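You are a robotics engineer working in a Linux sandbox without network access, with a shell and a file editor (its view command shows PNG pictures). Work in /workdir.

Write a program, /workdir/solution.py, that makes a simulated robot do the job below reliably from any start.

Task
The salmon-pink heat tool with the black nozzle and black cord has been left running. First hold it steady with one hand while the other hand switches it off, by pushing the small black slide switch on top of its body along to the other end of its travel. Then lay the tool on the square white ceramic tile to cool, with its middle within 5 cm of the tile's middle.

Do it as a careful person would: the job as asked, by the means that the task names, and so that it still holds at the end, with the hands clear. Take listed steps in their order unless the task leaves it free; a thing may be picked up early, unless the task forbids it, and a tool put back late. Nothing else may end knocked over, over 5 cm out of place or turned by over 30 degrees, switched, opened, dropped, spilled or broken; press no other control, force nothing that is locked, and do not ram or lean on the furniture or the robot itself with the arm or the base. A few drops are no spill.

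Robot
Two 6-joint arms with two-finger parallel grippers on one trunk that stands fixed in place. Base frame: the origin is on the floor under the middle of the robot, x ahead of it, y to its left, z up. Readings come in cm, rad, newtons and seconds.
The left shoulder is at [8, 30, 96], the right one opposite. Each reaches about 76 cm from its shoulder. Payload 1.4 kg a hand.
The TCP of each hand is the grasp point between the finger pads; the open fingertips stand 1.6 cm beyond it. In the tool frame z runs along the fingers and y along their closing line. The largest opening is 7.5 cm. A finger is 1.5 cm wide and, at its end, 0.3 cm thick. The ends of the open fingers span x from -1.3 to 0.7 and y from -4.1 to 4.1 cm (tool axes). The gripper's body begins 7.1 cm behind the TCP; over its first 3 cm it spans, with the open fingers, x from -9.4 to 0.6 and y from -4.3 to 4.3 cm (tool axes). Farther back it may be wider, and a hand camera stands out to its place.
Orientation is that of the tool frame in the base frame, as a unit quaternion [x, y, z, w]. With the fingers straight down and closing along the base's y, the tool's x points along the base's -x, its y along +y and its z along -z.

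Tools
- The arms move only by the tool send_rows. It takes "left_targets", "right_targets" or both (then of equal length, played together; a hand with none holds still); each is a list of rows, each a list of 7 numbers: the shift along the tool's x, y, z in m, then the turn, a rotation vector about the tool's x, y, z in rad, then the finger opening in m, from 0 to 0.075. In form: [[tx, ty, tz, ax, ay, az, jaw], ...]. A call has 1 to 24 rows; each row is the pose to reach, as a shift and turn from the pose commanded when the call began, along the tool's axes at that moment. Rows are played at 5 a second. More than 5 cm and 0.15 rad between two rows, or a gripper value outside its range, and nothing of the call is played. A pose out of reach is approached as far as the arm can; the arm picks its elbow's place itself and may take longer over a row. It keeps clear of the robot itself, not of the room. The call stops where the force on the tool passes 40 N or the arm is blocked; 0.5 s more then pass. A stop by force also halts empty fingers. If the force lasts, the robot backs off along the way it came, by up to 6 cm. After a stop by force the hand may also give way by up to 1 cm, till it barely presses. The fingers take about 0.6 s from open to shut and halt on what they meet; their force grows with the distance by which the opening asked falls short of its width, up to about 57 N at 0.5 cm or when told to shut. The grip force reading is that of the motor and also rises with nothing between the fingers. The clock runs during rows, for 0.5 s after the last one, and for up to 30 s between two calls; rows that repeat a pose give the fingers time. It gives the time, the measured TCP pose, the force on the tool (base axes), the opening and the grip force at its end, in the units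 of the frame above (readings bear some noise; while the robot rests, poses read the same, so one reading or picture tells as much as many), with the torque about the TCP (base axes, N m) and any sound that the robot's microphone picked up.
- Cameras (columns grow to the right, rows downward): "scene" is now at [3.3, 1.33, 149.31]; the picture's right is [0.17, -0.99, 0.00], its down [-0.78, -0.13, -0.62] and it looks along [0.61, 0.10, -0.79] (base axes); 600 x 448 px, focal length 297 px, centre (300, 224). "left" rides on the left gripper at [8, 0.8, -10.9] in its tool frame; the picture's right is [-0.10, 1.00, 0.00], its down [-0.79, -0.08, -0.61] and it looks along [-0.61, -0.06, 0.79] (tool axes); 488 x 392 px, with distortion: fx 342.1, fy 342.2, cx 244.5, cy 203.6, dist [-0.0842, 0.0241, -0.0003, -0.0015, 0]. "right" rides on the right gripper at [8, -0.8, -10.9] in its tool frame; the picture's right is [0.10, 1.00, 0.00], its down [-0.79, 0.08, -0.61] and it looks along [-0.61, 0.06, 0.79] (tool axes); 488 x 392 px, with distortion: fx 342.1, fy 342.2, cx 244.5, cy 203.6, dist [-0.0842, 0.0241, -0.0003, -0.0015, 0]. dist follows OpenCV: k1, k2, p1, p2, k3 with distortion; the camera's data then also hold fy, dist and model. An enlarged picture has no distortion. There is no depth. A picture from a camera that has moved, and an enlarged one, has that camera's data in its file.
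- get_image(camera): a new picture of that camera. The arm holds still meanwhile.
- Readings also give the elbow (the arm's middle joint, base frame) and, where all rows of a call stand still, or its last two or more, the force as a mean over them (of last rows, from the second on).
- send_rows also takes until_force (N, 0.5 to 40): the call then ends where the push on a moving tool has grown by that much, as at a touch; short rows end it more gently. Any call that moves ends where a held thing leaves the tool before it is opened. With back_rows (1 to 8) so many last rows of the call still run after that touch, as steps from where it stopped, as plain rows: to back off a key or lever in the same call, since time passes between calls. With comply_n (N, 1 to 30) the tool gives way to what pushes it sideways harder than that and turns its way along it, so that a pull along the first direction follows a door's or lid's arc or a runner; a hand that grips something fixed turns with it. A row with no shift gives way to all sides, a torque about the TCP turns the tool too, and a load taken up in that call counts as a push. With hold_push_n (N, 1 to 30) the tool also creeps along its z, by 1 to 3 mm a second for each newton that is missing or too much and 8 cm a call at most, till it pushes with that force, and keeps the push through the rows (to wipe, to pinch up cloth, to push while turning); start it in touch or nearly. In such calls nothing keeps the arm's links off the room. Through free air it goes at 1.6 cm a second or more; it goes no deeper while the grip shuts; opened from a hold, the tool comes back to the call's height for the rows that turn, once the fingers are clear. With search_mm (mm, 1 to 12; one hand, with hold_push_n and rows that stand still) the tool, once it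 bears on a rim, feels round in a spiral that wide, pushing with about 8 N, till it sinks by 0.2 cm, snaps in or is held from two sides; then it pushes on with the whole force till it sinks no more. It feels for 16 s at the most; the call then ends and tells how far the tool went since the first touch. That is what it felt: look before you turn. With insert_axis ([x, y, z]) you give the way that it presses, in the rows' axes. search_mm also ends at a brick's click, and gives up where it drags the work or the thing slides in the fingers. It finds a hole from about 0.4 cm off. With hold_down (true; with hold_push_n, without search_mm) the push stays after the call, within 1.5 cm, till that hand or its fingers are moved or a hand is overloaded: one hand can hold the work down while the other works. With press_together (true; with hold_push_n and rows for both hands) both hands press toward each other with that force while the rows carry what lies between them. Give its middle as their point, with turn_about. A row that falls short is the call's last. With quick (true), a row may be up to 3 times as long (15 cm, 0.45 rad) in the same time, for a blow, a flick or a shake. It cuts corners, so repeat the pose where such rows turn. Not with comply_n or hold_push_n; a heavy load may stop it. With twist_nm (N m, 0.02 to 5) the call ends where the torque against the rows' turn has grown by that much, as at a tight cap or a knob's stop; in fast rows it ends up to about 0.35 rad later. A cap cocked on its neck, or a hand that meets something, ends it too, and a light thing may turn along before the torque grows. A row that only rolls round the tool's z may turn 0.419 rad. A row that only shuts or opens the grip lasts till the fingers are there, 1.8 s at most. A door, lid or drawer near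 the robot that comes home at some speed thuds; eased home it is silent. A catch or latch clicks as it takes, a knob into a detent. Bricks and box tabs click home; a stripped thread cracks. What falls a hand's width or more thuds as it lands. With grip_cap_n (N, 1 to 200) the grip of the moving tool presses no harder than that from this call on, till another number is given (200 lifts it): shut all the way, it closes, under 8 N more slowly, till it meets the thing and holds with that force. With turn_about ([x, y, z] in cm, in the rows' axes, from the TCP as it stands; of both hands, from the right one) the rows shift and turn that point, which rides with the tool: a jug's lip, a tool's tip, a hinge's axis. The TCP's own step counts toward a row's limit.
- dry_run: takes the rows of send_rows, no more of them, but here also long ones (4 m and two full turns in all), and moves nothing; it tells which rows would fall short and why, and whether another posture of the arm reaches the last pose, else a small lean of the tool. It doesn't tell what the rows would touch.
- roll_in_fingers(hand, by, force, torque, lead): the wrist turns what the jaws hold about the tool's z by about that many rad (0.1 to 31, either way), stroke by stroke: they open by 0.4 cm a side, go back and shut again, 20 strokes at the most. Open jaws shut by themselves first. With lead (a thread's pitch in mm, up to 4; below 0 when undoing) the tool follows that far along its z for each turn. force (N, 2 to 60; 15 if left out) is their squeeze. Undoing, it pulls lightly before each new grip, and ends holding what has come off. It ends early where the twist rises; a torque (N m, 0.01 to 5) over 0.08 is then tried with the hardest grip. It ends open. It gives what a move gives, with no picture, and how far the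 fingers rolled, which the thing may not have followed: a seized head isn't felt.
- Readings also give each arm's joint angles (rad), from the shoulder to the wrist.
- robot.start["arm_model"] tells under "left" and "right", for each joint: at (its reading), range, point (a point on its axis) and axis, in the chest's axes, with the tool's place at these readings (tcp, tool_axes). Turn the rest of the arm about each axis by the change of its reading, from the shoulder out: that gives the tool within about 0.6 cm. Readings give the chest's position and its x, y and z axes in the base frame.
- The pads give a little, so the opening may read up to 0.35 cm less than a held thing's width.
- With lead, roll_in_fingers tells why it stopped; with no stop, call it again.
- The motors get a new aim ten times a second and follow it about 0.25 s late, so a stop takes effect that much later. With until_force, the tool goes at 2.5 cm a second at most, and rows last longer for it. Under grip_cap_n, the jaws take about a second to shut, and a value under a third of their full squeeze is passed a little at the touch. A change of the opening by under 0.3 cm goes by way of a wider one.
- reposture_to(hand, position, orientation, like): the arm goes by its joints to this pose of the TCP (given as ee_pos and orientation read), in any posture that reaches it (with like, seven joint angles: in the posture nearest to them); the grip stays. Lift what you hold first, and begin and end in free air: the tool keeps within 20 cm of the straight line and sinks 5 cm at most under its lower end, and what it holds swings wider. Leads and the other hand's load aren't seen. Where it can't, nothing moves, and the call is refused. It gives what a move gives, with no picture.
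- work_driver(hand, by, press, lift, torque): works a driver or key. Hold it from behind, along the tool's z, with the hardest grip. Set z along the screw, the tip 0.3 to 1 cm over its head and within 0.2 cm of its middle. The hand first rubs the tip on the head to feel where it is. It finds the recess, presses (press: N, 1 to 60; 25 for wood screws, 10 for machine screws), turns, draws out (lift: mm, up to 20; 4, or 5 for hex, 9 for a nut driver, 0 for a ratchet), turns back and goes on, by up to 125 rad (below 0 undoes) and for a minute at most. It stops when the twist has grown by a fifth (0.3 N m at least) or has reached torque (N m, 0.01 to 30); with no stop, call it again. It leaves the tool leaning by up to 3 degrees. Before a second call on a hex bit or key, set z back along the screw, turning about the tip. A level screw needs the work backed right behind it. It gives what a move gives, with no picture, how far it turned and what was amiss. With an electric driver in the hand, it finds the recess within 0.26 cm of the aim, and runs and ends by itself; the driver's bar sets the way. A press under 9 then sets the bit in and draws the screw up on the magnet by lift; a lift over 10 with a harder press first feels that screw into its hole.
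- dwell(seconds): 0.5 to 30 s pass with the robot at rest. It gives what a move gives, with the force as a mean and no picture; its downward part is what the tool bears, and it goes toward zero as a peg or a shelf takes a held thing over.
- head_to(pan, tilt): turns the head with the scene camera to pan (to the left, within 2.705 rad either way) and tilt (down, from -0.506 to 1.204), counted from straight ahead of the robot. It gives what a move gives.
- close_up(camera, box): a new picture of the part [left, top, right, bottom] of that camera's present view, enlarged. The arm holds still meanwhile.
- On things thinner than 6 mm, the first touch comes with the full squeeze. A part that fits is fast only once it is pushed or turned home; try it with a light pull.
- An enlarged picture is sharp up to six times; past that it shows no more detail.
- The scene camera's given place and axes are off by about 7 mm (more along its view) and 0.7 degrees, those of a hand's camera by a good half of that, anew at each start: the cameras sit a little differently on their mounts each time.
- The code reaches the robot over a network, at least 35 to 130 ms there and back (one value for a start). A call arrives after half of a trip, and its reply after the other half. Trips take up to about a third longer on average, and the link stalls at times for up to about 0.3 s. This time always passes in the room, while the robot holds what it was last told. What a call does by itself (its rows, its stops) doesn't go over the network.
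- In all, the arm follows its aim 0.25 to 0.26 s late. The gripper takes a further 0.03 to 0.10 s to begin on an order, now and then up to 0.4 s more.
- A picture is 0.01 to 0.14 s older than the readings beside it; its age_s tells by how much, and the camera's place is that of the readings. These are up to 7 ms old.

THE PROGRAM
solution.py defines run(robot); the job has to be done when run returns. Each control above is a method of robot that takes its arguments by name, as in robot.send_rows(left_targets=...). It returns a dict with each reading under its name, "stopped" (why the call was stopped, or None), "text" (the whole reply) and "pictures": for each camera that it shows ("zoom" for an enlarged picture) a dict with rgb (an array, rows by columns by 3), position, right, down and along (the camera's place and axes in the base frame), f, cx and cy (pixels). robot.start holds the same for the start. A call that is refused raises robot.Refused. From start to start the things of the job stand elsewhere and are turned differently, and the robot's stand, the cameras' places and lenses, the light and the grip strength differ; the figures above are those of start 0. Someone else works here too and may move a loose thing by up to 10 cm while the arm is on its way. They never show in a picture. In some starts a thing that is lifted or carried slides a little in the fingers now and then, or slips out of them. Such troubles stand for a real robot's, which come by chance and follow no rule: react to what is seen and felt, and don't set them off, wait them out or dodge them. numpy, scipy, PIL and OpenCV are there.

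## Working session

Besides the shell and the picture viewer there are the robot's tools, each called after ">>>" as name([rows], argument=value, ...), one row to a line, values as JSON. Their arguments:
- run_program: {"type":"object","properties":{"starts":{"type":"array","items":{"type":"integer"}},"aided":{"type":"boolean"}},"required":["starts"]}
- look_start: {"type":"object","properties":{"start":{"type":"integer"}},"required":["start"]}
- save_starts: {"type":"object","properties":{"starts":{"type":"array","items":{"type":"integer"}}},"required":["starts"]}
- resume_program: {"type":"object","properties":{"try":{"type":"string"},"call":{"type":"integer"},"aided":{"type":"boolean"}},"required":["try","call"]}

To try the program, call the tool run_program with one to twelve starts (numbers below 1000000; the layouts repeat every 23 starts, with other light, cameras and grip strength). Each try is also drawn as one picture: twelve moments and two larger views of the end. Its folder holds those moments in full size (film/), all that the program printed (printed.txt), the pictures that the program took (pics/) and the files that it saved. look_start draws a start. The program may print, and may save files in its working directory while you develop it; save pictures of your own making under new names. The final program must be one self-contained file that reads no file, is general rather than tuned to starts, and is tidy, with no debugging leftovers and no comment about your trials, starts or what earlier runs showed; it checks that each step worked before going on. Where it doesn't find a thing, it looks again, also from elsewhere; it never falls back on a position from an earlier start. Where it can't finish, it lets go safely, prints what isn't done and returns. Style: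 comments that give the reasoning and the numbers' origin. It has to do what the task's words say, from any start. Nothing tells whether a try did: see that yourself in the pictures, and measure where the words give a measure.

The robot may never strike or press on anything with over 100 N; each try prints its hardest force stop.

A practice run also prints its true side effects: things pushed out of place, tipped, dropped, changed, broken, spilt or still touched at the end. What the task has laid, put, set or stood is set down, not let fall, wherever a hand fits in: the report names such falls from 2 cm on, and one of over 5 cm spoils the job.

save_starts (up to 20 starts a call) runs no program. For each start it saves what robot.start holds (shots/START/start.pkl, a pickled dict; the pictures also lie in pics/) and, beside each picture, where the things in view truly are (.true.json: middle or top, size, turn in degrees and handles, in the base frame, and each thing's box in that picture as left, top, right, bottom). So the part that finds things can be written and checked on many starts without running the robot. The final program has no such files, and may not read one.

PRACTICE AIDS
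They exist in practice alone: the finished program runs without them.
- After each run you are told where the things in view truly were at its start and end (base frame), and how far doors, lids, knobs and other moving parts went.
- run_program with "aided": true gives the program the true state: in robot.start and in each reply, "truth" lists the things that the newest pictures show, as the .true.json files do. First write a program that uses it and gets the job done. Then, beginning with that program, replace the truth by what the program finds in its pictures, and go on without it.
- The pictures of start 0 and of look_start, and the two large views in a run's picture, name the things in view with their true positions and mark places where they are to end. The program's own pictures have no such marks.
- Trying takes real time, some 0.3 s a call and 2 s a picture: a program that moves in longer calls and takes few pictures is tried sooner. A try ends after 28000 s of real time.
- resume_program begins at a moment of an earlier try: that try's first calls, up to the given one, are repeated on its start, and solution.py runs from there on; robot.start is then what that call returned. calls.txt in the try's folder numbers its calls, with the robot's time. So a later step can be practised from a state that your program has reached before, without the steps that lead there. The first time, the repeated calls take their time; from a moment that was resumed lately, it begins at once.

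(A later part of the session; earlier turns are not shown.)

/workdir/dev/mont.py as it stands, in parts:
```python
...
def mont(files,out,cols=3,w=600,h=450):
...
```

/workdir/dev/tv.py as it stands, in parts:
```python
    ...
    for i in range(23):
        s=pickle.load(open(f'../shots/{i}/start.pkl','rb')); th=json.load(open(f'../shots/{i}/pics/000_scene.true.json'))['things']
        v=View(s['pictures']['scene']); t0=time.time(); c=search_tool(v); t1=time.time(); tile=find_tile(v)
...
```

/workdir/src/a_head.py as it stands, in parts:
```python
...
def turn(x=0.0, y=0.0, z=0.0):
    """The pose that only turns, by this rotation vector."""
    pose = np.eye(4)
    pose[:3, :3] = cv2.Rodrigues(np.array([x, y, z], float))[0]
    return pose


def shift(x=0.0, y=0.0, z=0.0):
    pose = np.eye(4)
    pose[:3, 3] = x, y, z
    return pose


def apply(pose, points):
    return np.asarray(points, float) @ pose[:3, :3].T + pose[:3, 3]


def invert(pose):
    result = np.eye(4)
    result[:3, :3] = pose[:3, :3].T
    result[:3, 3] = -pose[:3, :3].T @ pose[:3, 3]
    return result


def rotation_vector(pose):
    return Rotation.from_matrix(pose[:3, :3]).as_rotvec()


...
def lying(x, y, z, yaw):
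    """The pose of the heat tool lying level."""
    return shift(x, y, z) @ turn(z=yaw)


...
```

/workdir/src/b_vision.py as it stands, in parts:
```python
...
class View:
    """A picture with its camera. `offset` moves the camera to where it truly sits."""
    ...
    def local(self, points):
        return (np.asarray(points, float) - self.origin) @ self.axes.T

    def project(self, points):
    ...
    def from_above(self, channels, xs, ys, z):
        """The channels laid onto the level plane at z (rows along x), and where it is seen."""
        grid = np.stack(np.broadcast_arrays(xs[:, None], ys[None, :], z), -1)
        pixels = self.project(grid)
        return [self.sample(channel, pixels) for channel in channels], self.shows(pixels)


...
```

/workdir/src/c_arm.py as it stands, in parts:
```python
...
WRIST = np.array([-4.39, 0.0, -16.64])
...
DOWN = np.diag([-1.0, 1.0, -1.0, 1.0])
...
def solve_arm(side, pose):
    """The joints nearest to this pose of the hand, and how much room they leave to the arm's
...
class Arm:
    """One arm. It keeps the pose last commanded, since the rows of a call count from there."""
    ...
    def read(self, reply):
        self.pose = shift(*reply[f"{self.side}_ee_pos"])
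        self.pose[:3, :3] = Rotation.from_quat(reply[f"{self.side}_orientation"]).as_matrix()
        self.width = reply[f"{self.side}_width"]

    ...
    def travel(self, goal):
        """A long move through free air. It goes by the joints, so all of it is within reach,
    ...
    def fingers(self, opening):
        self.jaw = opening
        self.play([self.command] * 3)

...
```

```bash
cd /workdir; cat src/e_job.py; cat dev/hook.py; cat dev/tp.py
```

```text
# ---------------------------------------------------------------- the job

UP = np.array([0.0, 0.0, 1.0])
# The barrel is 4.5 to 4.8 cm thick where it is taken, and the pads give up to 0.35 cm.
HELD_WIDTH = (4.1, 5.2)
SWITCH_MIDWAY = (SWITCH_ON + SWITCH_OFF) / 2
# The task allows 5 cm; the rest is left for the error of measuring.
ON_TILE = 3.5


class Job:
    """Poses from the head camera are kept in the frame of the arms' readings."""

    def __init__(self, robot):
        self.robot = robot
        self.arms = {side: Arm(robot, side) for side in SHOULDERS}
        self.running = True
        self.tool = self.tile = None
        self.scene = None
        self.scene_error = np.zeros(3)
        # The arm whose fingers are around the tool, its grasp, and whether it bears the tool.
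        self.carrier = self.grasp = None
        self.lifted = False

    # ------------------------------------------------------------ looking with the head

    def enlarged(self, pose, radius):
        """A new, enlarged view from the head camera of what lies within `radius` of a pose."""
        middle = pose[:3, 3]
        half = radius * self.scene.f / self.scene.local(middle)[2] * np.array([4 / 3, 1])
        size = np.array([self.scene.width, self.scene.height])
        centre = np.clip(self.scene.project(middle), half, size - half)
        box = [int(value) for value in (*centre - half, *centre + half)]
        return View(self.robot.close_up(camera="scene", box=box)["pictures"]["zoom"],
                    self.scene_error)

    def overviews(self):
        """Views of the table from ever other places, each with a way to look closer."""
        for pan, tilt in ((0.05, 0.9), (0.4, 0.8), (-0.3, 1.0)):
            self.robot.head_to(pan=pan, tilt=tilt)
            picture = self.robot.get_image(camera="scene")["pictures"]["scene"]
            self.scene = View(picture, self.scene_error)
            yield self.scene, self.enlarged
        arm = self.arms["left"]
        arm.prepare_camera()
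        for x, y, yaw in ((36, 16, -0.4), (40, 2, -0.6), (40, 26, 0)):
            arm.travel(shift(x, y, TABLE_Z + 26) @ turn(z=yaw) @ turn(y=-0.25) @ DOWN)
            view = arm.view()
            yield view, lambda pose, radius, view=view: view

    def survey(self):
        """Find the tool and the tile anew."""
        tool = tile = None
        for view, closer in self.overviews():
            for guess in search_tool(view) if tool is None else ():
                close = closer(guess, 14)
                tool = locate_tool(close, guess, 0.5)
                if tool is not None:
                    eye = close.origin
                    switch = find_switch(close, tool)
                    self.running |= switch is not None and switch[0] < SWITCH_MIDWAY - 0.15
                    break
            # The tool may hide so much of the tile that only an enlarged picture shows it.
            for guess in (find_tile(view), self.tile):
                if tile is None and guess is not None:
                    tile = find_tile(closer(guess, 18))
            if tool is not None and tile is not None:
                # The height of what the tool lies on fixes its distance better than its size.
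                rest = TABLE_Z + RADIUS + TILE_THICKNESS * (distance(tool, tile) < TILE_SIDE / 2)
                ray = tool[:3, 3] - eye
                self.tool = lying(*eye + ray * (rest - eye[2]) / ray[2], heading(tool))
                self.tile = tile
                return
        raise Setback(f"the {'heat tool' if tool is None else 'tile'} is nowhere to be seen")

    # ------------------------------------------------------------ taking and carrying

    def take(self, arm, grasp):
        """Close in on the tool by the hand's own camera, and grip it."""
        arm.prepare_camera()
        # From here the fingertips clear the switch by 2 cm and the whole barrel is in view.
        arm.travel(self.tool @ backed_off(grasp, 6.8, 4))
        tool = locate_tool(arm.view(), self.tool, 1.5)
        if tool is None or way(self.tool, tool) > 4.5:
            raise Setback("the tool is no longer where it was")
        tool = levelled(tool, grasp[0, 3])
        # Up to about 2.5 cm, the difference is the head camera's error, which the tile shares.
        if distance(tool, self.tool) < 2.5:
            error = (tool - self.tool)[:3, 3] * (1, 1, 0)
            self.scene_error += error
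            self.tile = shift(*error) @ self.tile
        if grasp_strain(arm.side, tool, grasp) == np.inf:
            raise Setback("the tool lies too far off for this grasp")
        # The hand's angle reads up to 6 degrees wrong, which costs 1 mm for each cm it goes
        # blind. So it looks again with the fingertips level with the barrel's top.
        self.carrier, self.grasp = arm, grasp
        arm.straight(tool @ backed_off(grasp, 3.5, 1))
        view = arm.view()
        closer = fit_tool(view, tool, 0.8, reach=1.5, yaw_spread=0.04)
        tool = tool if closer is None else levelled(closer, grasp[0, 3])
        if mismatch(view, tool) > 0.2:
            raise Setback("the tool is no longer between the fingers")
        arm.settle(tool @ grasp)
        if np.linalg.norm((arm.pose - tool @ grasp)[:3, 3]) > 1.0:
            raise Setback("the fingers did not get down around the barrel")
        arm.fingers(0)
        self.tool = tool
        self.check_hold()

    def holds(self):
        return self.carrier.jaw == 0 and HELD_WIDTH[0] < self.carrier.width < HELD_WIDTH[1]

    def check_hold(self):
        if not self.holds():
            raise Setback(f"the fingers are {self.carrier.width} cm apart, not on the barrel")

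    def carry(self, goal):
        """Lift the tool and bring it over the goal. The arm's sag changes along the way, so
        it goes in legs of about 9 cm and corrects its height after each."""
        arm, start = self.carrier, self.tool
        sag = arm.command[2, 3] - arm.pose[2, 3] if self.lifted else SAG
        self.lifted = True
        for t in np.linspace(0, 1, int(way(start, goal) / 9) + 2):
            self.tool = between(start, goal, t)
            target = shift(z=CARRY_HEIGHT) @ self.tool @ self.grasp
            arm.straight(shift(z=sag) @ target)
            self.check_hold()
            sag = np.clip(sag + 0.7 * (target[2, 3] - arm.pose[2, 3]), 0, 2 * SAG)

    def set_down(self):
        """Lower the tool till what is beneath bears it."""
        arm = self.carrier
        goal = self.tool @ self.grasp
        # Half of the level miss goes with the sag, once the table takes the weight.
        arm.nudge((*(goal - arm.pose)[:2, 3] / 2, (goal - arm.command)[2, 3]), step=0.6)
        if not arm.touch(-UP, 4):
            raise Setback("nothing bears the tool")
        self.lifted = False
        self.tool = levelled(arm.pose @ invert(self.grasp), self.grasp[0, 3])
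        self.check_hold()

    def clear_hands(self):
        """Set down what is held, let go and park both hands."""
        for arm in self.arms.values():
            if arm is not self.carrier:
                self.park(arm)
        if self.carrier is not None:
            arm = self.carrier
            if self.lifted and arm.width > 1:
                self.set_down()
            # With the pressure taken off first, the hand stays put as the fingers open.
            arm.nudge((arm.pose - arm.command)[:3, 3])
            arm.fingers(OPEN)
            self.carrier, self.lifted = None, False
            arm.straight(arm.command @ invert(self.grasp) @ backed_off(self.grasp, 7.5, 1))
            self.park(arm)

    @staticmethod
    def park(arm):
        arm.travel(PARK[arm.side])
        if arm.jaw != OPEN:
            arm.fingers(OPEN)

    # ------------------------------------------------------------ the switch

    def switch_off(self):
        """With the left hand holding the tool down, slide the switch with the right."""
        self.carrier.nudge(-1.2 * UP)
        arm = self.arms["right"]
        arm.prepare_camera()
        arm.fingers(0)
        tilt = pusher_tilt(self.tool)[1]
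        if tilt is None:
            raise Setback("the right hand does not reach the switch")
        arm.travel(self.tool @ pusher(-3, 8, tilt))
        tool = locate_tool(arm.view(), self.tool, 1.5)
        if tool is None:
            raise Setback("the right hand does not see the tool")
        tool, switch = self.look_at_switch(arm, tool, tilt)
        for _ in range(3):
            self.check_hold()
            if switch is None:
                raise Setback("the switch is hidden")
            clicked = self.slide_switch(arm, tool, switch, tilt)
            tool, switch = self.look_at_switch(arm, tool, tilt)
            if clicked if switch is None else switch[0] > SWITCH_MIDWAY + 0.1:
                self.running = False
                self.park(arm)
                return
        raise Setback("the switch did not move")

    @staticmethod
    def look_at_switch(arm, tool, tilt):
        arm.straight(levelled(tool) @ pusher(-2, 5, tilt))
        view = arm.view()
        tool = locate_tool(view, tool, 0.8)
        if tool is None:
            raise Setback("the right hand lost sight of the tool")
        return tool, find_switch(view, tool)

    @staticmethod
    def slide_switch(arm, tool, switch, tilt):
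        """Set the fingertips on the barrel before the switch and slide them toward the cord.
        Riding on the barrel, they cannot pass over the switch, which is only 0.6 cm high."""
        place, roll = switch
        frame = levelled(tool, place) @ turn(x=roll)
        along, across, outward = frame[:3, :3].T
        front = place + SWITCH_BOX[0][0]

        def tip(pose):
            return apply(invert(frame) @ pose, SHUT_TIP)

        arm.settle(frame @ pusher(front - 1.4, 4.0, np.clip(tilt - roll, -0.35, 0.35)))
        # The first 2 cm take up the joints' friction, which would pass for a touch.
        arm.nudge(-2 * outward, step=0.5)
        arm.clicked = False
        if arm.touch(-outward, 2.5):
            for _ in range(14):
                x, y, _ = tip(arm.pose)
                # A hand that trails its command by 2 cm pushes with some 10 N: the end stop.
                if arm.clicked or x > SWITCH_OFF + 0.3 or tip(arm.command)[0] - x > 2:
                    break
                arm.nudge(0.4 * along - np.clip(0.6 * y, -0.3, 0.3) * across)
            arm.nudge(0.3 * along)
        # Straight up first, or the fingertips might drag the switch back.
        arm.nudge((arm.pose - arm.command)[:3, 3] + 3 * outward - 0.3 * along)
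        return arm.clicked

    # ------------------------------------------------------------ the tile

    def deliver(self):
        """Carry the held tool to the tile and set it down there. The tile is looked for before
        each leg, since someone may have moved it."""
        for _ in range(4):
            tile = find_tile(self.enlarged(self.tile, 22))
            moved = tile is not None and distance(tile, self.tile) > 2
            if self.lifted and not moved:
                self.set_down()
                return
            self.tile = self.tile if tile is None else tile
            goal = best_place(self.carrier.side, self.tool, self.grasp, tile_places(self.tile))[1]
            if goal is None:
                raise Setback("this grasp does not reach the tile")
            self.carry(goal)

    def advance(self):
        """Look at the table and do the next step of the job. Tell whether it was done already."""
        self.survey()
        if not self.running and distance(self.tool, self.tile) < ON_TILE:
            return True
        purpose, move = plan(self.tool, self.tile, self.running)
        print(f"The {move.side} hand takes the tool to {purpose}.")
        stays = move.goal is self.tool
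        self.take(self.arms[move.side], move.grasp)
        if purpose != DELIVER and not stays:
            self.carry(move.goal)
            self.set_down()
        if purpose == HOLD:
            self.switch_off()
        if purpose != RESTAGE:
            self.deliver()
        return False


def run(robot):
    job = Job(robot)
    # Three rounds do the job: bring the tool within reach, switch it off and lay it down,
    # check. The others are for setbacks.
    for _ in range(12):
        try:
            job.clear_hands()
            if job.advance():
                print("Done: the heat tool is off and lies on the tile.")
                return
        except (Setback, robot.Refused) as trouble:
            print(f"Setback: {trouble}.")
    try:
        job.clear_hands()
    except (Setback, robot.Refused) as trouble:
        print(f"The hands are not clear: {trouble}.")
    print("Not done: the heat tool is " + ("still running." if job.running else
                                           "off, but was not seen lying on the tile."))


# ======== development only
import pickle as _pk
_LOG=[]; _ST={'truth':None,'t':0}
def _f(P): return 'None' if P is None else f"({P[0,3]:.1f},{P[1,3]:.1f},{P[2,3]:.1f} y{np.degrees(heading(P)):.0f} t{np.degrees(np.arcsin(P[2,0])):.0f})"
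def _tr():
    o=''
    for t in _ST['truth'] or []:
        if t['name']=='craft heat tool': o+=f" T{t['centre']} y{t['yaw']} t{t['tilt']}"
        if t['name']=='heat tool switch': o+=f" sw{t['now']}"
    return o
def _d(*a): _LOG.append(f"{_ST['t']:.0f}s "+' '.join(map(str,a)))
class _R:
    def __init__(s,r): s.r=r; s.start=r.start; s.Refused=r.Refused; s.n=0
    def __getattr__(s,name):
        def call(**k):
            r=getattr(s.r,name)(**k); s.n+=1; _ST['t']=r.get('time_s',_ST['t'])
            if r.get('truth'): _ST['truth']=r['truth']
            if r.get('stopped') or 'heard' in r['text'] or 'reach' in r['text']: _d(s.n,name,r.get('stopped'),[l for l in r['text'].split('\n') if 'heard' in l or 'reach' in l])
            if r.get('pictures'): _d('pic',s.n,list(r['pictures']),_tr())
            return r
        return call
def _wrap(owner,name,show):
    f=owner[name] if isinstance(owner,dict) else getattr(owner,name)
    def g(*a,**k):
        try: r=f(*a,**k)
        except Setback as e:
            _d(name,'SETBACK',e); raise
        _d(name,show(a,r)); return r
    if isinstance(owner,dict): owner[name]=g
    else: setattr(owner,name,staticmethod(g) if isinstance(owner.__dict__[name],staticmethod) else g)
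_G=globals()
_wrap(_G,'locate_tool',lambda a,r:_f(r)+('' if r is None else ' mm%.3f'%mismatch(a[0],r)))
_wrap(_G,'find_switch',lambda a,r:r and (round(r[0],2),round(np.degrees(r[1]))))
_wrap(_G,'find_tile',lambda a,r:_f(r))
_wrap(_G,'mount_error',lambda a,r:None if r is None else r.round(2))
_wrap(_G,'plan',lambda a,r:(r[0],r[1].side,r[1].grasp[:3,3].round(1),r[1].grasp[:3,2].round(2),_f(r[1].goal)))
_wrap(Arm,'straight',lambda a,r:f"{a[0].side} at{a[0].pose[:3,3].round(1)} err{(a[0].pose-a[0].command)[:3,3].round(1)} w{a[0].width}")
for _n in('take','carry','set_down','switch_off','deliver','survey','clear_hands'): _wrap(Job,_n,lambda a,r:'ok '+_f(a[0].tool))
def _peek(arm,tag):
    if 'truth' in arm.robot.start:
        _d('peek',tag); arm.robot.close_up(camera='scene',box=[200,130,400,280])
_fing=Arm.fingers
def _fingers(s,o):
    held=s.jaw==0 and s.width>2
    if held: _peek(s,'before open')
    _fing(s,o)
    if held: _peek(s,'after open')
Arm.fingers=_fingers
_run=run
def run(robot):
    try: _run(_R(robot))
    finally: open('debug.txt','w').write('\n'.join(_LOG)+'\n')
import sys,glob,pickle,json,time
exec(''.join(open('../src/'+f).read() for f in('a_head.py','b_vision.py','c_arm.py','d_plan.py')))
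def thing(tr,name):
    for t in tr or []:
        if t['name']==name: return t
def TT(t): return lying(*t['centre'],np.radians(t['yaw']))
def fp(P): return f"({P[0,3]:.0f},{P[1,3]:.0f},{np.degrees(heading(P)):.0f})"
def fg(g):
    R=g[:3,:3]; roll=np.degrees(np.arctan(R[2,1]/R[1,1])); end='C' if g[0,0]>0 else 'N'
    return f"[{end} x{g[0,3]:.0f} l{np.degrees(np.arcsin(-R[0,2]*np.sign(g[0,0]))):.0f} r{roll:.0f}]"
LAY=[]
for i in range(23):
    th=json.load(open(f'../shots/{i}/pics/000_scene.true.json'))['things']; k=thing(th,'drying tile')
    LAY.append((TT(thing(th,'craft heat tool')),lying(*k['top'],np.radians(k['yaw']))))
def chain(T,K):
    out=fp(T)+' tile'+fp(K); running=True; moves=[]
    for n in range(5):
        try: p,m=plan(T,K,running)
        except Setback: return out+' FAIL',None
        moves.append((T,m))
        out+=f" | {p[:4]} {m.side[0]}{fg(m.grasp)} s{grasp_strain(m.side,T,m.grasp):.1f} ->{fp(m.goal)}"; T=m.goal
        if p==DELIVER: return out,moves
        if p==HOLD:
            running=False; out+=f" t{np.degrees(pusher_tilt(T)[1]):.0f} gap{gap_to_tile(T,K,(-10.7,-7)):.0f}"
            c,g=best_place('left',T,m.grasp,tile_places(K))
            if g is not None: return out+f" =>{fp(g)} off{distance(g,K):.0f} s{grasp_strain('left',g,m.grasp):.1f}",moves
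    return out+' LOOP',None
if __name__=='__main__':
    for s in SHOULDERS: print(solve_arm(s,PARK[s]),abs(hand_pose(s,solve_arm(s,PARK[s])[0])-PARK[s]).max())
    for i,(T,K) in enumerate(LAY):
        t0=time.time(); print(i,chain(T,K)[0],round(time.time()-t0,1))
```

```bash
cd /workdir; cat dev/mont.py; ls runs/009_start16 runs/009_start16/pics; cat solution.py | tail -40; python3 -c "
import pickle
L=pickle.load(open('runs/009_start16/log.pkl','rb'))
import numpy as np
np.set_printoptions(precision=2,suppress=True)
for e in L:
    print(e[0]); print(e[1]); print({k:(v if k!='rgb' else v.shape) for k,v in e[2].items()})
"
```

```text
import sys,glob,cv2,numpy as np,os
def mont(files,out,cols=3,w=600,h=450):
    ims=[]
    for f in files:
        im=cv2.imread(f) if isinstance(f,str) else f
        s=min(w/im.shape[1],h/im.shape[0]); im=cv2.resize(im,None,fx=s,fy=s,interpolation=cv2.INTER_AREA if s<1 else cv2.INTER_CUBIC)
        c=np.zeros((h,w,3),np.uint8); c[:im.shape[0],:im.shape[1]]=im[:h,:w]
        if isinstance(f,str): cv2.putText(c,os.path.basename(f)[:-4],(4,16),0,0.55,(0,255,255),1,cv2.LINE_AA)
        ims.append(c)
    while len(ims)%cols: ims.append(np.zeros_like(ims[0]))
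    cv2.imwrite(out,np.vstack([np.hstack(ims[i:i+cols]) for i in range(0,len(ims),cols)]))
if __name__=='__main__':
    d=sys.argv[1]; fs=sorted(glob.glob(d+'/pics/*.png')); fs=[f for f in fs if '/000_' not in f]
    a=int(sys.argv[2]) if len(sys.argv)>2 else 0; b=int(sys.argv[3]) if len(sys.argv)>3 else 99
    cols=int(sys.argv[4]) if len(sys.argv)>4 else 3
    print(len(fs)); w=1800//cols
    mont(fs[a:b],'/workdir/dev/m.png',cols,w,w*3//4)
runs/009_start16:
calls.txt
film
film.png
log.pkl
pics
printed.txt
solution.py

runs/009_start16/pics:
000_left.json
000_left.png
000_right.json
000_right.png
000_scene.json
000_scene.png
002_scene.json
002_scene.png
009_zoom.json
009_zoom.png
015_zoom.json
015_zoom.png
023_zoom.json
023_zoom.png
028_zoom.json
028_zoom.png
034_zoom.json
034_zoom.png
040_zoom.json
040_zoom.png
        return View(self.picture(), self.pose[:3, :3] @ self.camera_error)

    def calibrate(self, picture):
        """Take the camera's mounting error as known once two pictures agree on it."""
        error = mount_error(View(picture), self.pose)
        if error is not None:
            for earlier in self.camera_estimates:
                if np.linalg.norm(error - earlier) < 0.4:
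                    self.camera_error = (error + earlier) / 2
            self.camera_estimates.append(error)

    def prepare_camera(self):
        """Show the open fingertips against the bare front of the table till the camera's
        place is known. Failing that, the given place has to do."""
        for pose in BARE_VIEWS[self.side]:
            if self.camera_error is None:
                self.travel(pose)
                self.calibrate(self.picture())
        if self.camera_error is None:
            self.camera_error = np.median(self.camera_estimates or [np.zeros(3)], axis=0)

import pickle
def run(robot):
    arm=Arm(robot,'right'); log=[]
    robot.head_to(pan=0,tilt=0.95)
    sc=View(robot.get_image(camera='scene')['pictures']['scene'])
    arm.fingers(0)
    D=np.radians
    for jaw,P in [(0,shift(42,6,88)@turn(z=D(90))@turn(y=-D(70))@turn(z=D(-90))@DOWN),
              (0,shift(42,6,88)@turn(z=D(90))@turn(x=D(-45))@turn(y=-D(70))@DOWN),
              (0,shift(42,6,88)@turn(z=D(90))@turn(x=D(45))@turn(y=-D(60))@turn(z=D(-90))@DOWN),
              (4.8,shift(42,6,88)@turn(z=D(90))@turn(y=-D(75))@turn(z=D(-140))@DOWN),
              (4.8,shift(42,6,88)@turn(z=D(90))@turn(y=-D(75))@turn(z=D(-50))@DOWN),
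              (0,shift(42,6,88)@turn(z=D(90))@turn(y=-D(75))@turn(z=D(-140))@DOWN)]:
        arm.jaw=jaw
        arm.travel(P)
        c=sc.project(apply(arm.pose,(-2,0,-10)))
        p=robot.close_up(camera='scene',box=[int(v) for v in (c[0]-120,c[1]-90,c[0]+120,c[1]+90)])['pictures']['zoom']
        log.append((arm.pose,jaw,p))
    pickle.dump(log,open('log.pkl','wb'))
[[-1.   -0.01  0.01 42.24]
 [ 0.01  0.34  0.94  6.  ]
 [-0.02  0.94 -0.34 88.68]
 [ 0.    0.    0.    1.  ]]
0
{'position': array([  3.15,  -0.  , 148.98]), 'right': array([-0., -1.,  0.]), 'down': array([-0.81,  0.  , -0.58]), 'along': array([ 0.58, -0.  , -0.81]), 'f': 656.3, 'cx': 270.1, 'cy': 226.5, 'age_s': 0.036, 'rgb': (448, 600, 3)}
[[ 0.67 -0.7   0.24 42.15]
 [-0.34  0.01  0.94  5.99]
 [-0.66 -0.71 -0.23 88.71]
 [ 0.    0.    0.    1.  ]]
0
{'position': array([  3.15,  -0.  , 148.98]), 'right': array([-0., -1.,  0.]), 'down': array([-0.81,  0.  , -0.58]), 'along': array([ 0.58, -0.  , -0.81]), 'f': 656.3, 'cx': 275.1, 'cy': 181.7, 'age_s': 0.043, 'rgb': (448, 600, 3)}
[[-0.72  0.6  -0.35 41.85]
 [-0.    0.5   0.87  6.16]
 [ 0.69  0.63 -0.36 88.54]
 [ 0.    0.    0.    1.  ]]
0
{'position': array([  3.15,  -0.  , 148.98]), 'right': array([-0., -1.,  0.]), 'down': array([-0.81,  0.  , -0.58]), 'along': array([ 0.58, -0.  , -0.81]), 'f': 656.3, 'cx': 280.1, 'cy': 238.9, 'age_s': 0.037, 'rgb': (448, 600, 3)}
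[[-0.65  0.76  0.   42.09]
 [ 0.19  0.16  0.97  6.03]
 [ 0.73  0.63 -0.25 88.8 ]
 [ 0.    0.    0.    1.  ]]
4.8
{'position': array([  3.15,  -0.  , 148.98]), 'right': array([-0., -1.,  0.]), 'down': array([-0.81,  0.  , -0.58]), 'along': array([ 0.58, -0.  , -0.81]), 'f': 656.3, 'cx': 265.2, 'cy': 209.1, 'age_s': 0.047, 'rgb': (448, 600, 3)}
[[-0.76 -0.65  0.   42.  ]
 [-0.16  0.19  0.97  5.95]
 [-0.63  0.74 -0.25 88.47]
 [ 0.    0.    0.    1.  ]]
4.8
{'position': array([  3.15,  -0.  , 148.98]), 'right': array([-0., -1.,  0.]), 'down': array([-0.81,  0.  , -0.58]), 'along': array([ 0.58, -0.  , -0.81]), 'f': 656.3, 'cx': 270.1, 'cy': 224.0, 'age_s': 0.041, 'rgb': (448, 600, 3)}
[[-0.65  0.76  0.   42.01]
 [ 0.19  0.16  0.97  6.28]
 [ 0.73  0.63 -0.25 88.41]
 [ 0.    0.    0.    1.  ]]
0
{'position': array([  3.15,  -0.  , 148.98]), 'right': array([-0., -1.,  0.]), 'down': array([-0.81,  0.  , -0.58]), 'along': array([ 0.58, -0.  , -0.81]), 'f': 656.3, 'cx': 267.6, 'cy': 206.6, 'age_s': 0.038, 'rgb': (448, 600, 3)}
```

```bash
cd /workdir/dev; cat > h1.py <<'EOF'
import pickle,sys
exec(''.join(open('../src/'+f).read() for f in('a_head.py','b_vision.py','c_arm.py')))
from mont import mont
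L=pickle.load(open('../runs/009_start16/log.pkl','rb'))
ims=[]
for P,jaw,p in L:
    v=View(p); im=cv2.resize(np.ascontiguousarray(p['rgb'][:,:,::-1]),None,fx=1.5,fy=1.5,interpolation=cv2.INTER_CUBIC)
    for z in range(0,-26,-5):
        for ax,col in ((0,(0,0,255)),(1,(0,255,0))):
            pts=[]
            for t in range(-10,11,5):
                q=np.zeros(3); q[2]=z; q[ax]=t
                u=(v.project(apply(P,q))*1.5).astype(int)
                cv2.circle(im,tuple(map(int,u)),3 if t<=0 else 2,col,-1)
    u=(v.project(apply(P,(8,-.8,-10.9)))*1.5).astype(int); cv2.circle(im,tuple(map(int,u)),5,(255,0,255),1)
    ims.append(im)
mont(ims,'m.png',2,900,672)
EOF
python3 h1.py
```

```text
(no output)
```

View /workdir/dev/m.png

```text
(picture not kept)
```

```bash
cd /workdir/dev; cat > h2.py <<'EOF'
import pickle,sys
exec(''.join(open('../src/'+f).read() for f in('a_head.py','b_vision.py','c_arm.py')))
from mont import mont
def hand_spheres(opening):
    finger=[(-0.3,0.1,1.0,0.7),(-0.5,0.3,-0.4,0.9),(-0.9,0.5,-2.0,1.3),(-0.8,0.8,-4,1.3),(-2.8,0.8,-4,1.3),
            (-1,1.1,-6,1.4),(-3.5,1.1,-6,1.4),(-6,1.1,-6,1.4)]
    s=[(x,sg*(y+opening/2),z,r) for x,y,z,r in finger for sg in(1,-1)]
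    s+=[(x,y,-8.2,1.7) for x in(-0.8,-3.2,-5.6,-8) for y in(-3,0,3)]
    s+=[(-4.4,0,z,3.4) for z in(-11,-14)]+[(-4.4,0,-17.5,4.5),(-8.5,0,-10.5,2)]
    s+=[(x,0,-12.6,0.9) for x in(0.5,2.5,4.5,6.5)]+[(9,0,-12.3,2.0)]
    return np.array(s)
L=pickle.load(open('../runs/009_start16/log.pkl','rb'))
ims=[]
for P,jaw,p in L[:5:1]:
    v=View(p); im=cv2.resize(np.ascontiguousarray(p['rgb'][:,:,::-1]),None,fx=2,fy=2,interpolation=cv2.INTER_CUBIC)
    im=np.clip(im.astype(float)*1.6,0,255).astype(np.uint8)
    S=hand_spheres(jaw); W=apply(P,S[:,:3])
    j=solve_arm('right',P)[0]
    F=P@shift(*WRIST)@invert(turn(x=j[4])@turn(z=j[5])@DOWN)
    E=np.array([(4,0,0,3.6),(7.5,0,0,3.6),(0,0,7.4,4.5)])
    W=np.vstack([W,apply(F,E[:,:3])]); R=np.r_[S[:,3],E[:,3]]
    off=np.array([0.5,-0.3,0.])
    for w,r in zip(W+off,R):
        u=(v.project(w)*2).astype(int); cv2.circle(im,tuple(map(int,u)),int(2*r*v.f/v.local(w)[2]),(0,255,0),1)
    ims.append(im[130:730,330:1030])
mont(ims,'m.png',3,600,514)
EOF
python3 h2.py
```

```text
(no output)
```

View /workdir/dev/m.png

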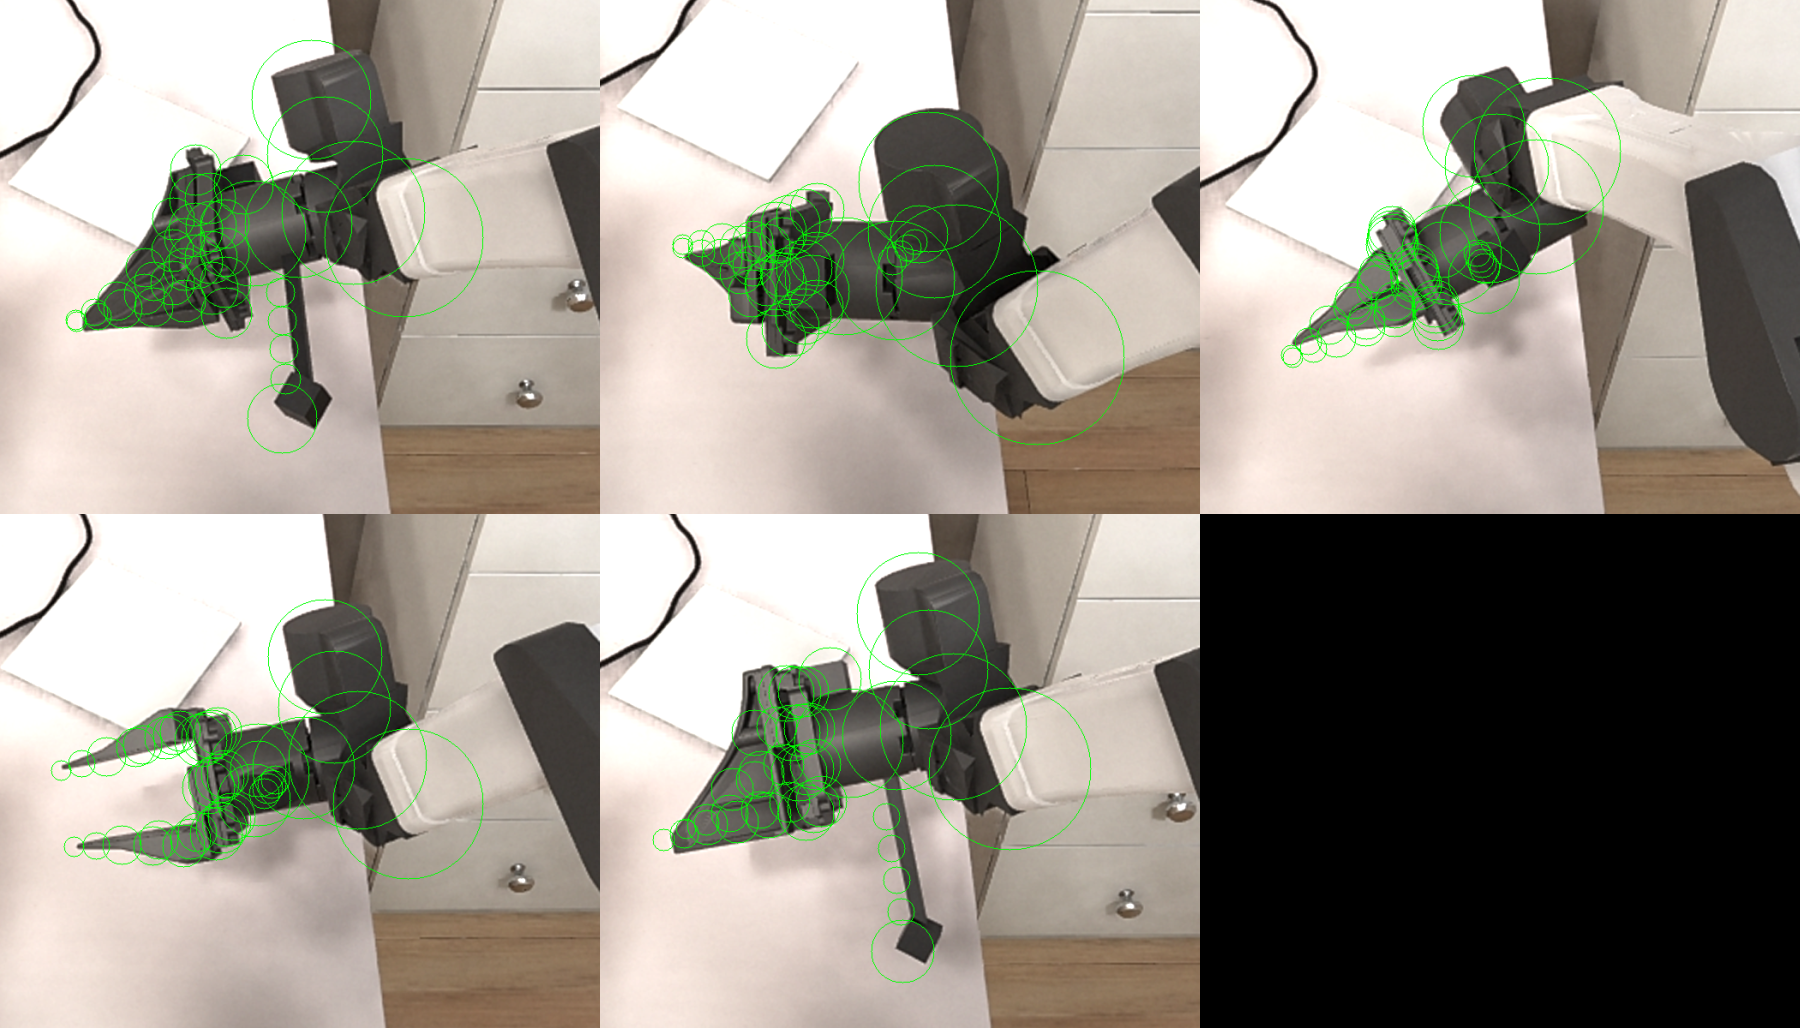

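```bash
cd /workdir; cat > dev/e4.py <<'EOF'

import pickle
def hand_spheres(opening):
    finger=[(-0.3,0.1,1.0,0.7),(-0.5,0.3,-0.4,0.9),(-0.9,0.5,-2.0,1.3),(-0.8,0.8,-4,1.3),(-2.8,0.8,-4,1.3),
            (-1,1.1,-6,1.4),(-3.5,1.1,-6,1.4),(-6,1.1,-6,1.4)]
    s=[(x,sg*(y+opening/2),z,r) for x,y,z,r in finger for sg in(1,-1)]
    s+=[(x,y,-8.2,1.7) for x in(-0.8,-3.2,-5.6,-8) for y in(-3,0,3)]
    s+=[(-4.4,0,z,3.4) for z in(-11,-14)]+[(-4.4,0,-17.5,4.5),(-8.5,0,-10.5,2)]
    s+=[(x,0,-12.6,0.9) for x in(0.5,2.5,4.5,6.5)]+[(9,0,-12.3,2.0)]
    return np.array(s)
def gaps(A,B):
    a,b=hand_spheres(4.8),hand_spheres(0)
    D=np.linalg.norm(apply(A,a[:,:3])[:,None]-apply(B,b[:,:3])[None],axis=2)-a[:,3:]-b[:,3]
    return D
def run(robot):
    L,R=Arm(robot,'left'),Arm(robot,'right'); log=[]
    D=np.radians; rng=np.random.default_rng(0)
    R.fingers(0); L.fingers(4.8)
    for T,G in [(lying(50,8,90,0),shift(6,0,0)@turn(y=-D(15))@DOWN),(lying(50,8,90,0),shift(-2.5,0,0)@turn(y=-D(35))@DOWN)]:
        R.travel(shift(45,-20,95)@DOWN)
        L.travel(T@G); n=0
        while n<45:
            P=T@shift(rng.uniform(-2,3),rng.uniform(-1,0),rng.uniform(2.4,4))@turn(z=D(rng.uniform(20,100)))@turn(y=-D(rng.uniform(25,60)))@turn(z=D(rng.uniform(-100,40)))@DOWN@shift(0.3,0,-1.6)
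            g=gaps(L.pose,P)
            if solve_arm('right',P)[1]<1 or g.min()<-2: continue
            n+=1
            s=invert(R.command)@P
            r=robot.dry_run(right_targets=[[*map(float,s[:3,3]/100),*map(float,rotation_vector(s)),0.0]])
            log.append((L.pose,P,g,r['text']))
    pickle.dump(log,open('log.pkl','wb'))
EOF
cat src/a_head.py src/b_vision.py src/c_arm.py dev/e4.py > solution.py
```

```text
(no output)
```

>>> run_program(starts=[16])

```text
start 16: the program ran to its end; ended at 26 s after 100 calls; force stops 0; side effects: none; picture: runs/010_start16/film.png
truly, at the start (base frame, cm): craft heat tool middle [56.1, 25.0, 78.4], turned -45.0 degrees; heat tool switch middle [56.7, 24.4, 81.2], slid to 0.9 (shut 0.0, open 0.9); drying tile top [66.9, 3.5, 76.7], turned 149.0 degrees; printed box card middle [59.3, 43.0, 76.2], turned -108.0 degrees; pale paper offcut middle [63.2, 38.8, 76.0], its own corners [[63.2, 40.7, 76.0], [62.3, 37.6, 76.0], [63.3, 37.2, 76.0], [63.9, 39.8, 76.0]], 100% lying open; kraft paper offcut middle [64.0, 39.0, 76.0], its own corners [[63.4, 40.8, 76.0], [62.9, 37.5, 76.0], [64.8, 37.1, 76.0], [65.1, 40.6, 76.0]], 100% lying open; red painted card middle [72.7, 41.7, 77.0], turned -4.0 degrees; dyed paper sheet middle [74.4, 37.3, 77.0], its own corners [[68.9, 38.5, 76.5], [70.5, 33.4, 76.5], [80.0, 36.2, 77.6], [78.2, 41.1, 77.5]], 100% lying open; wide paper strip middle [71.8, 50.2, 76.2], its own corners [[63.6, 53.1, 76.2], [63.1, 50.0, 76.2], [80.3, 47.4, 76.2], [80.2, 50.4, 76.2]], 100% lying open; ceramic drying tile middle [66.9, 3.5, 76.3], turned 149.0 degrees; dyed paper strip middle [70.9, 52.1, 76.3], its own corners [[65.6, 50.4, 76.2], [66.2, 49.2, 76.3], [76.1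, 53.5, 76.4], [75.7, 55.1, 76.3]], 100% lying open; red tape runner middle [81.9, 37.0, 76.6], turned -90.0 degrees; glue bottle middle [71.6, 58.5, 78.1], turned 143.0 degrees
truly, at the end (base frame, cm): craft heat tool middle [56.1, 25.0, 78.4], turned -45.0 degrees; heat tool switch middle [56.7, 24.4, 81.2], slid to 0.9 (shut 0.0, open 0.9); drying tile top [66.9, 3.5, 76.7], turned 149.0 degrees; ceramic drying tile middle [66.9, 3.5, 76.3], turned 149.0 degrees; pale paper offcut middle [63.2, 38.8, 76.0], its own corners [[63.2, 40.7, 76.0], [62.3, 37.6, 76.0], [63.3, 37.2, 76.0], [63.9, 39.8, 76.0]], 100% lying open; kraft paper offcut middle [64.0, 39.0, 76.0], its own corners [[63.4, 40.8, 76.0], [62.9, 37.5, 76.0], [64.8, 37.1, 76.0], [65.1, 40.6, 76.0]], 100% lying open; printed box card middle [59.3, 43.0, 76.2], turned -108.0 degrees; dyed paper sheet middle [74.4, 37.3, 77.0], its own corners [[68.9, 38.5, 76.5], [70.5, 33.4, 76.5], [80.0, 36.2, 77.6], [78.2, 41.1, 77.5]], 100% lying open; red painted card middle [72.7, 41.7, 77.0], turned -4.0 degrees
truly, parts that move: heat tool switch slides from 0 (shut) to 9 (open) mm: 9 at the start, 9 to 9 on the way, 9 at the end
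```

```bash
cd /workdir; python3 -c "
import pickle,numpy as np
L=pickle.load(open('runs/010_start16/log.pkl','rb'))
print(L[0][3]); 
for A,P,g,t in sorted(L,key=lambda e:e[2].min()):
    print('%.1f fing-fing %.1f fing-body %.1f body-body %.1f cam %.1f'%(g.min(),g[:16,:16].min(),min(g[:16,16:32].min(),g[16:32,:16].min()),g[16:32,16:32].min(),min(g[32:].min(),g[:,32:].min())),t[:150].replace('\n',' | '))
" | cut -c1-210 | awk 'NR<4 || NR%2==0'
```

```text
every row is in reach
-2.0 fing-fing -1.2 fing-body -0.9 body-body -2.0 cam 5.3 every row is in reach
-2.0 fing-fing -2.0 fing-body -0.7 body-body -1.1 cam 0.3 every row is in reach
-2.0 fing-fing 0.2 fing-body -1.0 body-body -2.0 cam 0.5 right hand would fall short: row 1 (row 1: the arm would meet the other arm; short by 4.5 cm and 0.122 rad; no clear posture reaches the last pose fro
-2.0 fing-fing -2.0 fing-body -0.8 body-body -1.9 cam 4.7 every row is in reach
-1.9 fing-fing -1.9 fing-body -1.1 body-body -0.2 cam 0.8 every row is in reach
-1.9 fing-fing -1.9 fing-body -1.7 body-body -0.2 cam 7.3 every row is in reach
-1.9 fing-fing -1.8 fing-body -1.9 body-body -1.5 cam 6.0 every row is in reach
-1.9 fing-fing -1.9 fing-body -0.8 body-body -1.2 cam 4.6 every row is in reach
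-1.8 fing-fing -1.8 fing-body -1.1 body-body -1.0 cam 6.6 every row is in reach
-1.8 fing-fing -1.8 fing-body -0.9 body-body -0.2 cam 7.2 every row is in reach
-1.8 fing-fing -1.5 fing-body -1.4 body-body -1.8 cam 4.5 every row is in reach
-1.7 fing-fing -1.7 fing-body -0.3 body-body -1.0 cam 5.8 every row is in reach
-1.7 fing-fing -1.7 fing-body -1.5 body-body -0.5 cam 1.0 every row is in reach
-1.7 fing-fing -1.4 fing-body -0.5 body-body -1.7 cam 2.8 every row is in reach
-1.7 fing-fing 0.7 fing-body -0.6 body-body -1.7 cam 2.1 right hand would fall short: row 1 (row 1: the arm would meet the other arm; short by 1.4 cm and 0.035 rad; no clear posture reaches the last pose fro
-1.6 fing-fing -1.3 fing-body -0.5 body-body -1.6 cam 1.6 every row is in reach
-1.6 fing-fing -1.4 fing-body -0.5 body-body -1.6 cam 4.3 every row is in reach
-1.5 fing-fing -1.5 fing-body -0.1 body-body -0.4 cam 6.2 every row is in reach
-1.5 fing-fing 2.0 fing-body 0.7 body-body -1.5 cam 1.0 right hand would fall short: row 1 (row 1: the arm would meet the other arm; short by 1.4 cm and 0.035 rad; no clear posture reaches the last pose fro
-1.4 fing-fing -1.4 fing-body -0.7 body-body -1.0 cam 5.6 every row is in reach
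-1.4 fing-fing -1.4 fing-body -0.3 body-body -1.0 cam 4.5 every row is in reach
-1.3 fing-fing 4.0 fing-body 2.9 body-body 0.8 cam -1.3 right hand would fall short: row 1 (row 1: the arm would meet the other arm; short by 3.6 cm and 0.175 rad; no clear posture reaches the last pose fro
-1.3 fing-fing -1.3 fing-body -0.4 body-body -0.9 cam -0.8 every row is in reach
-1.2 fing-fing 0.2 fing-body -1.2 body-body -0.5 cam 1.3 right hand would fall short: row 1 (row 1: the arm would meet the other arm; short by 1.1 cm and 0.052 rad; no clear posture reaches the last pose fro
-1.1 fing-fing -0.9 fing-body -1.1 body-body 3.1 cam 4.4 every row is in reach
-0.9 fing-fing -0.6 fing-body -0.9 body-body 2.9 cam 2.8 every row is in reach
-0.9 fing-fing 1.8 fing-body 0.7 body-body -0.9 cam 1.1 right hand would fall short: row 1 (row 1: the arm would meet the other arm; short by 2.4 cm and 0.07 rad; no clear posture reaches the last pose from
-0.9 fing-fing 3.7 fing-body 1.6 body-body -0.9 cam 1.0 right hand would fall short: row 1 (row 1: the arm would meet the other arm; short by 1.7 cm and 0.035 rad; no clear posture reaches the last pose fro
-0.8 fing-fing 1.3 fing-body -0.8 body-body 0.2 cam 1.7 every row is in reach
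-0.7 fing-fing 2.9 fing-body 0.6 body-body -0.7 cam -0.5 right hand would fall short: row 1 (row 1: the arm would meet the other arm; short by 3.9 cm and 0.14 rad; no clear posture reaches the last pose from
-0.7 fing-fing -0.7 fing-body 0.6 body-body -0.3 cam 5.9 every row is in reach
-0.6 fing-fing -0.6 fing-body 0.6 body-body 0.9 cam 5.5 every row is in reach
-0.6 fing-fing -0.3 fing-body 0.2 body-body -0.6 cam 3.3 every row is in reach
-0.3 fing-fing 0.6 fing-body 0.1 body-body -0.3 cam 1.3 every row is in reach
-0.3 fing-fing 2.4 fing-body 1.3 body-body 0.7 cam -0.3 every row is in reach
-0.3 fing-fing 2.1 fing-body 0.8 body-body -0.3 cam 1.7 every row is in reach
-0.2 fing-fing 2.6 fing-body 1.3 body-body -0.2 cam 0.8 right hand would fall short: row 1 (row 1: the arm would meet the other arm; short by 0.4 cm and 0.017 rad; no clear posture reaches the last pose fro
-0.1 fing-fing -0.1 fing-body 0.5 body-body -0.1 cam 6.5 every row is in reach
0.1 fing-fing 1.3 fing-body 0.1 body-body 2.6 cam 2.5 every row is in reach
0.4 fing-fing 1.3 fing-body 0.4 body-body 2.1 cam 1.3 every row is in reach
0.5 fing-fing 1.3 fing-body 0.5 body-body 3.9 cam 2.1 every row is in reach
0.6 fing-fing 4.6 fing-body 3.9 body-body 6.2 cam 0.6 every row is in reach
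0.9 fing-fing 3.0 fing-body 1.8 body-body 1.7 cam 0.9 every row is in reach
1.3 fing-fing 2.5 fing-body 1.3 body-body 1.4 cam 2.6 every row is in reach
1.7 fing-fing 2.8 fing-body 1.8 body-body 3.1 cam 1.7 every row is in reach
2.0 fing-fing 3.1 fing-body 2.0 body-body 4.5 cam 3.3 every row is in reach
```

```bash
cd /workdir/dev; cat > h3.py <<'EOF'
import pickle,sys,json
exec(''.join(open('../src/'+f).read() for f in('a_head.py','b_vision.py','c_arm.py')))
from mont import mont
ims=[]
for i in (4,6,11,13,14,15,18,22,10,19,0,17):
    S=pickle.load(open(f'../shots/{i}/start.pkl','rb')); p=S['pictures']['scene']; v=View(p)
    xs=np.arange(100,25,-0.15); ys=np.arange(40,-27,-0.15)
    ch,_=v.from_above([p['rgb'][:,:,k].astype(np.float32) for k in(2,1,0)],xs,ys,76.5)
    im=np.clip(np.dstack(ch)*200/v.table_value,0,255).astype(np.uint8).copy()
    cv2.putText(im,str(i),(5,25),0,0.9,(0,255,255),2)
    ims.append(im)
mont(ims,'m.png',4,447,500)
EOF
python3 h3.py
```

```text
(no output)
```

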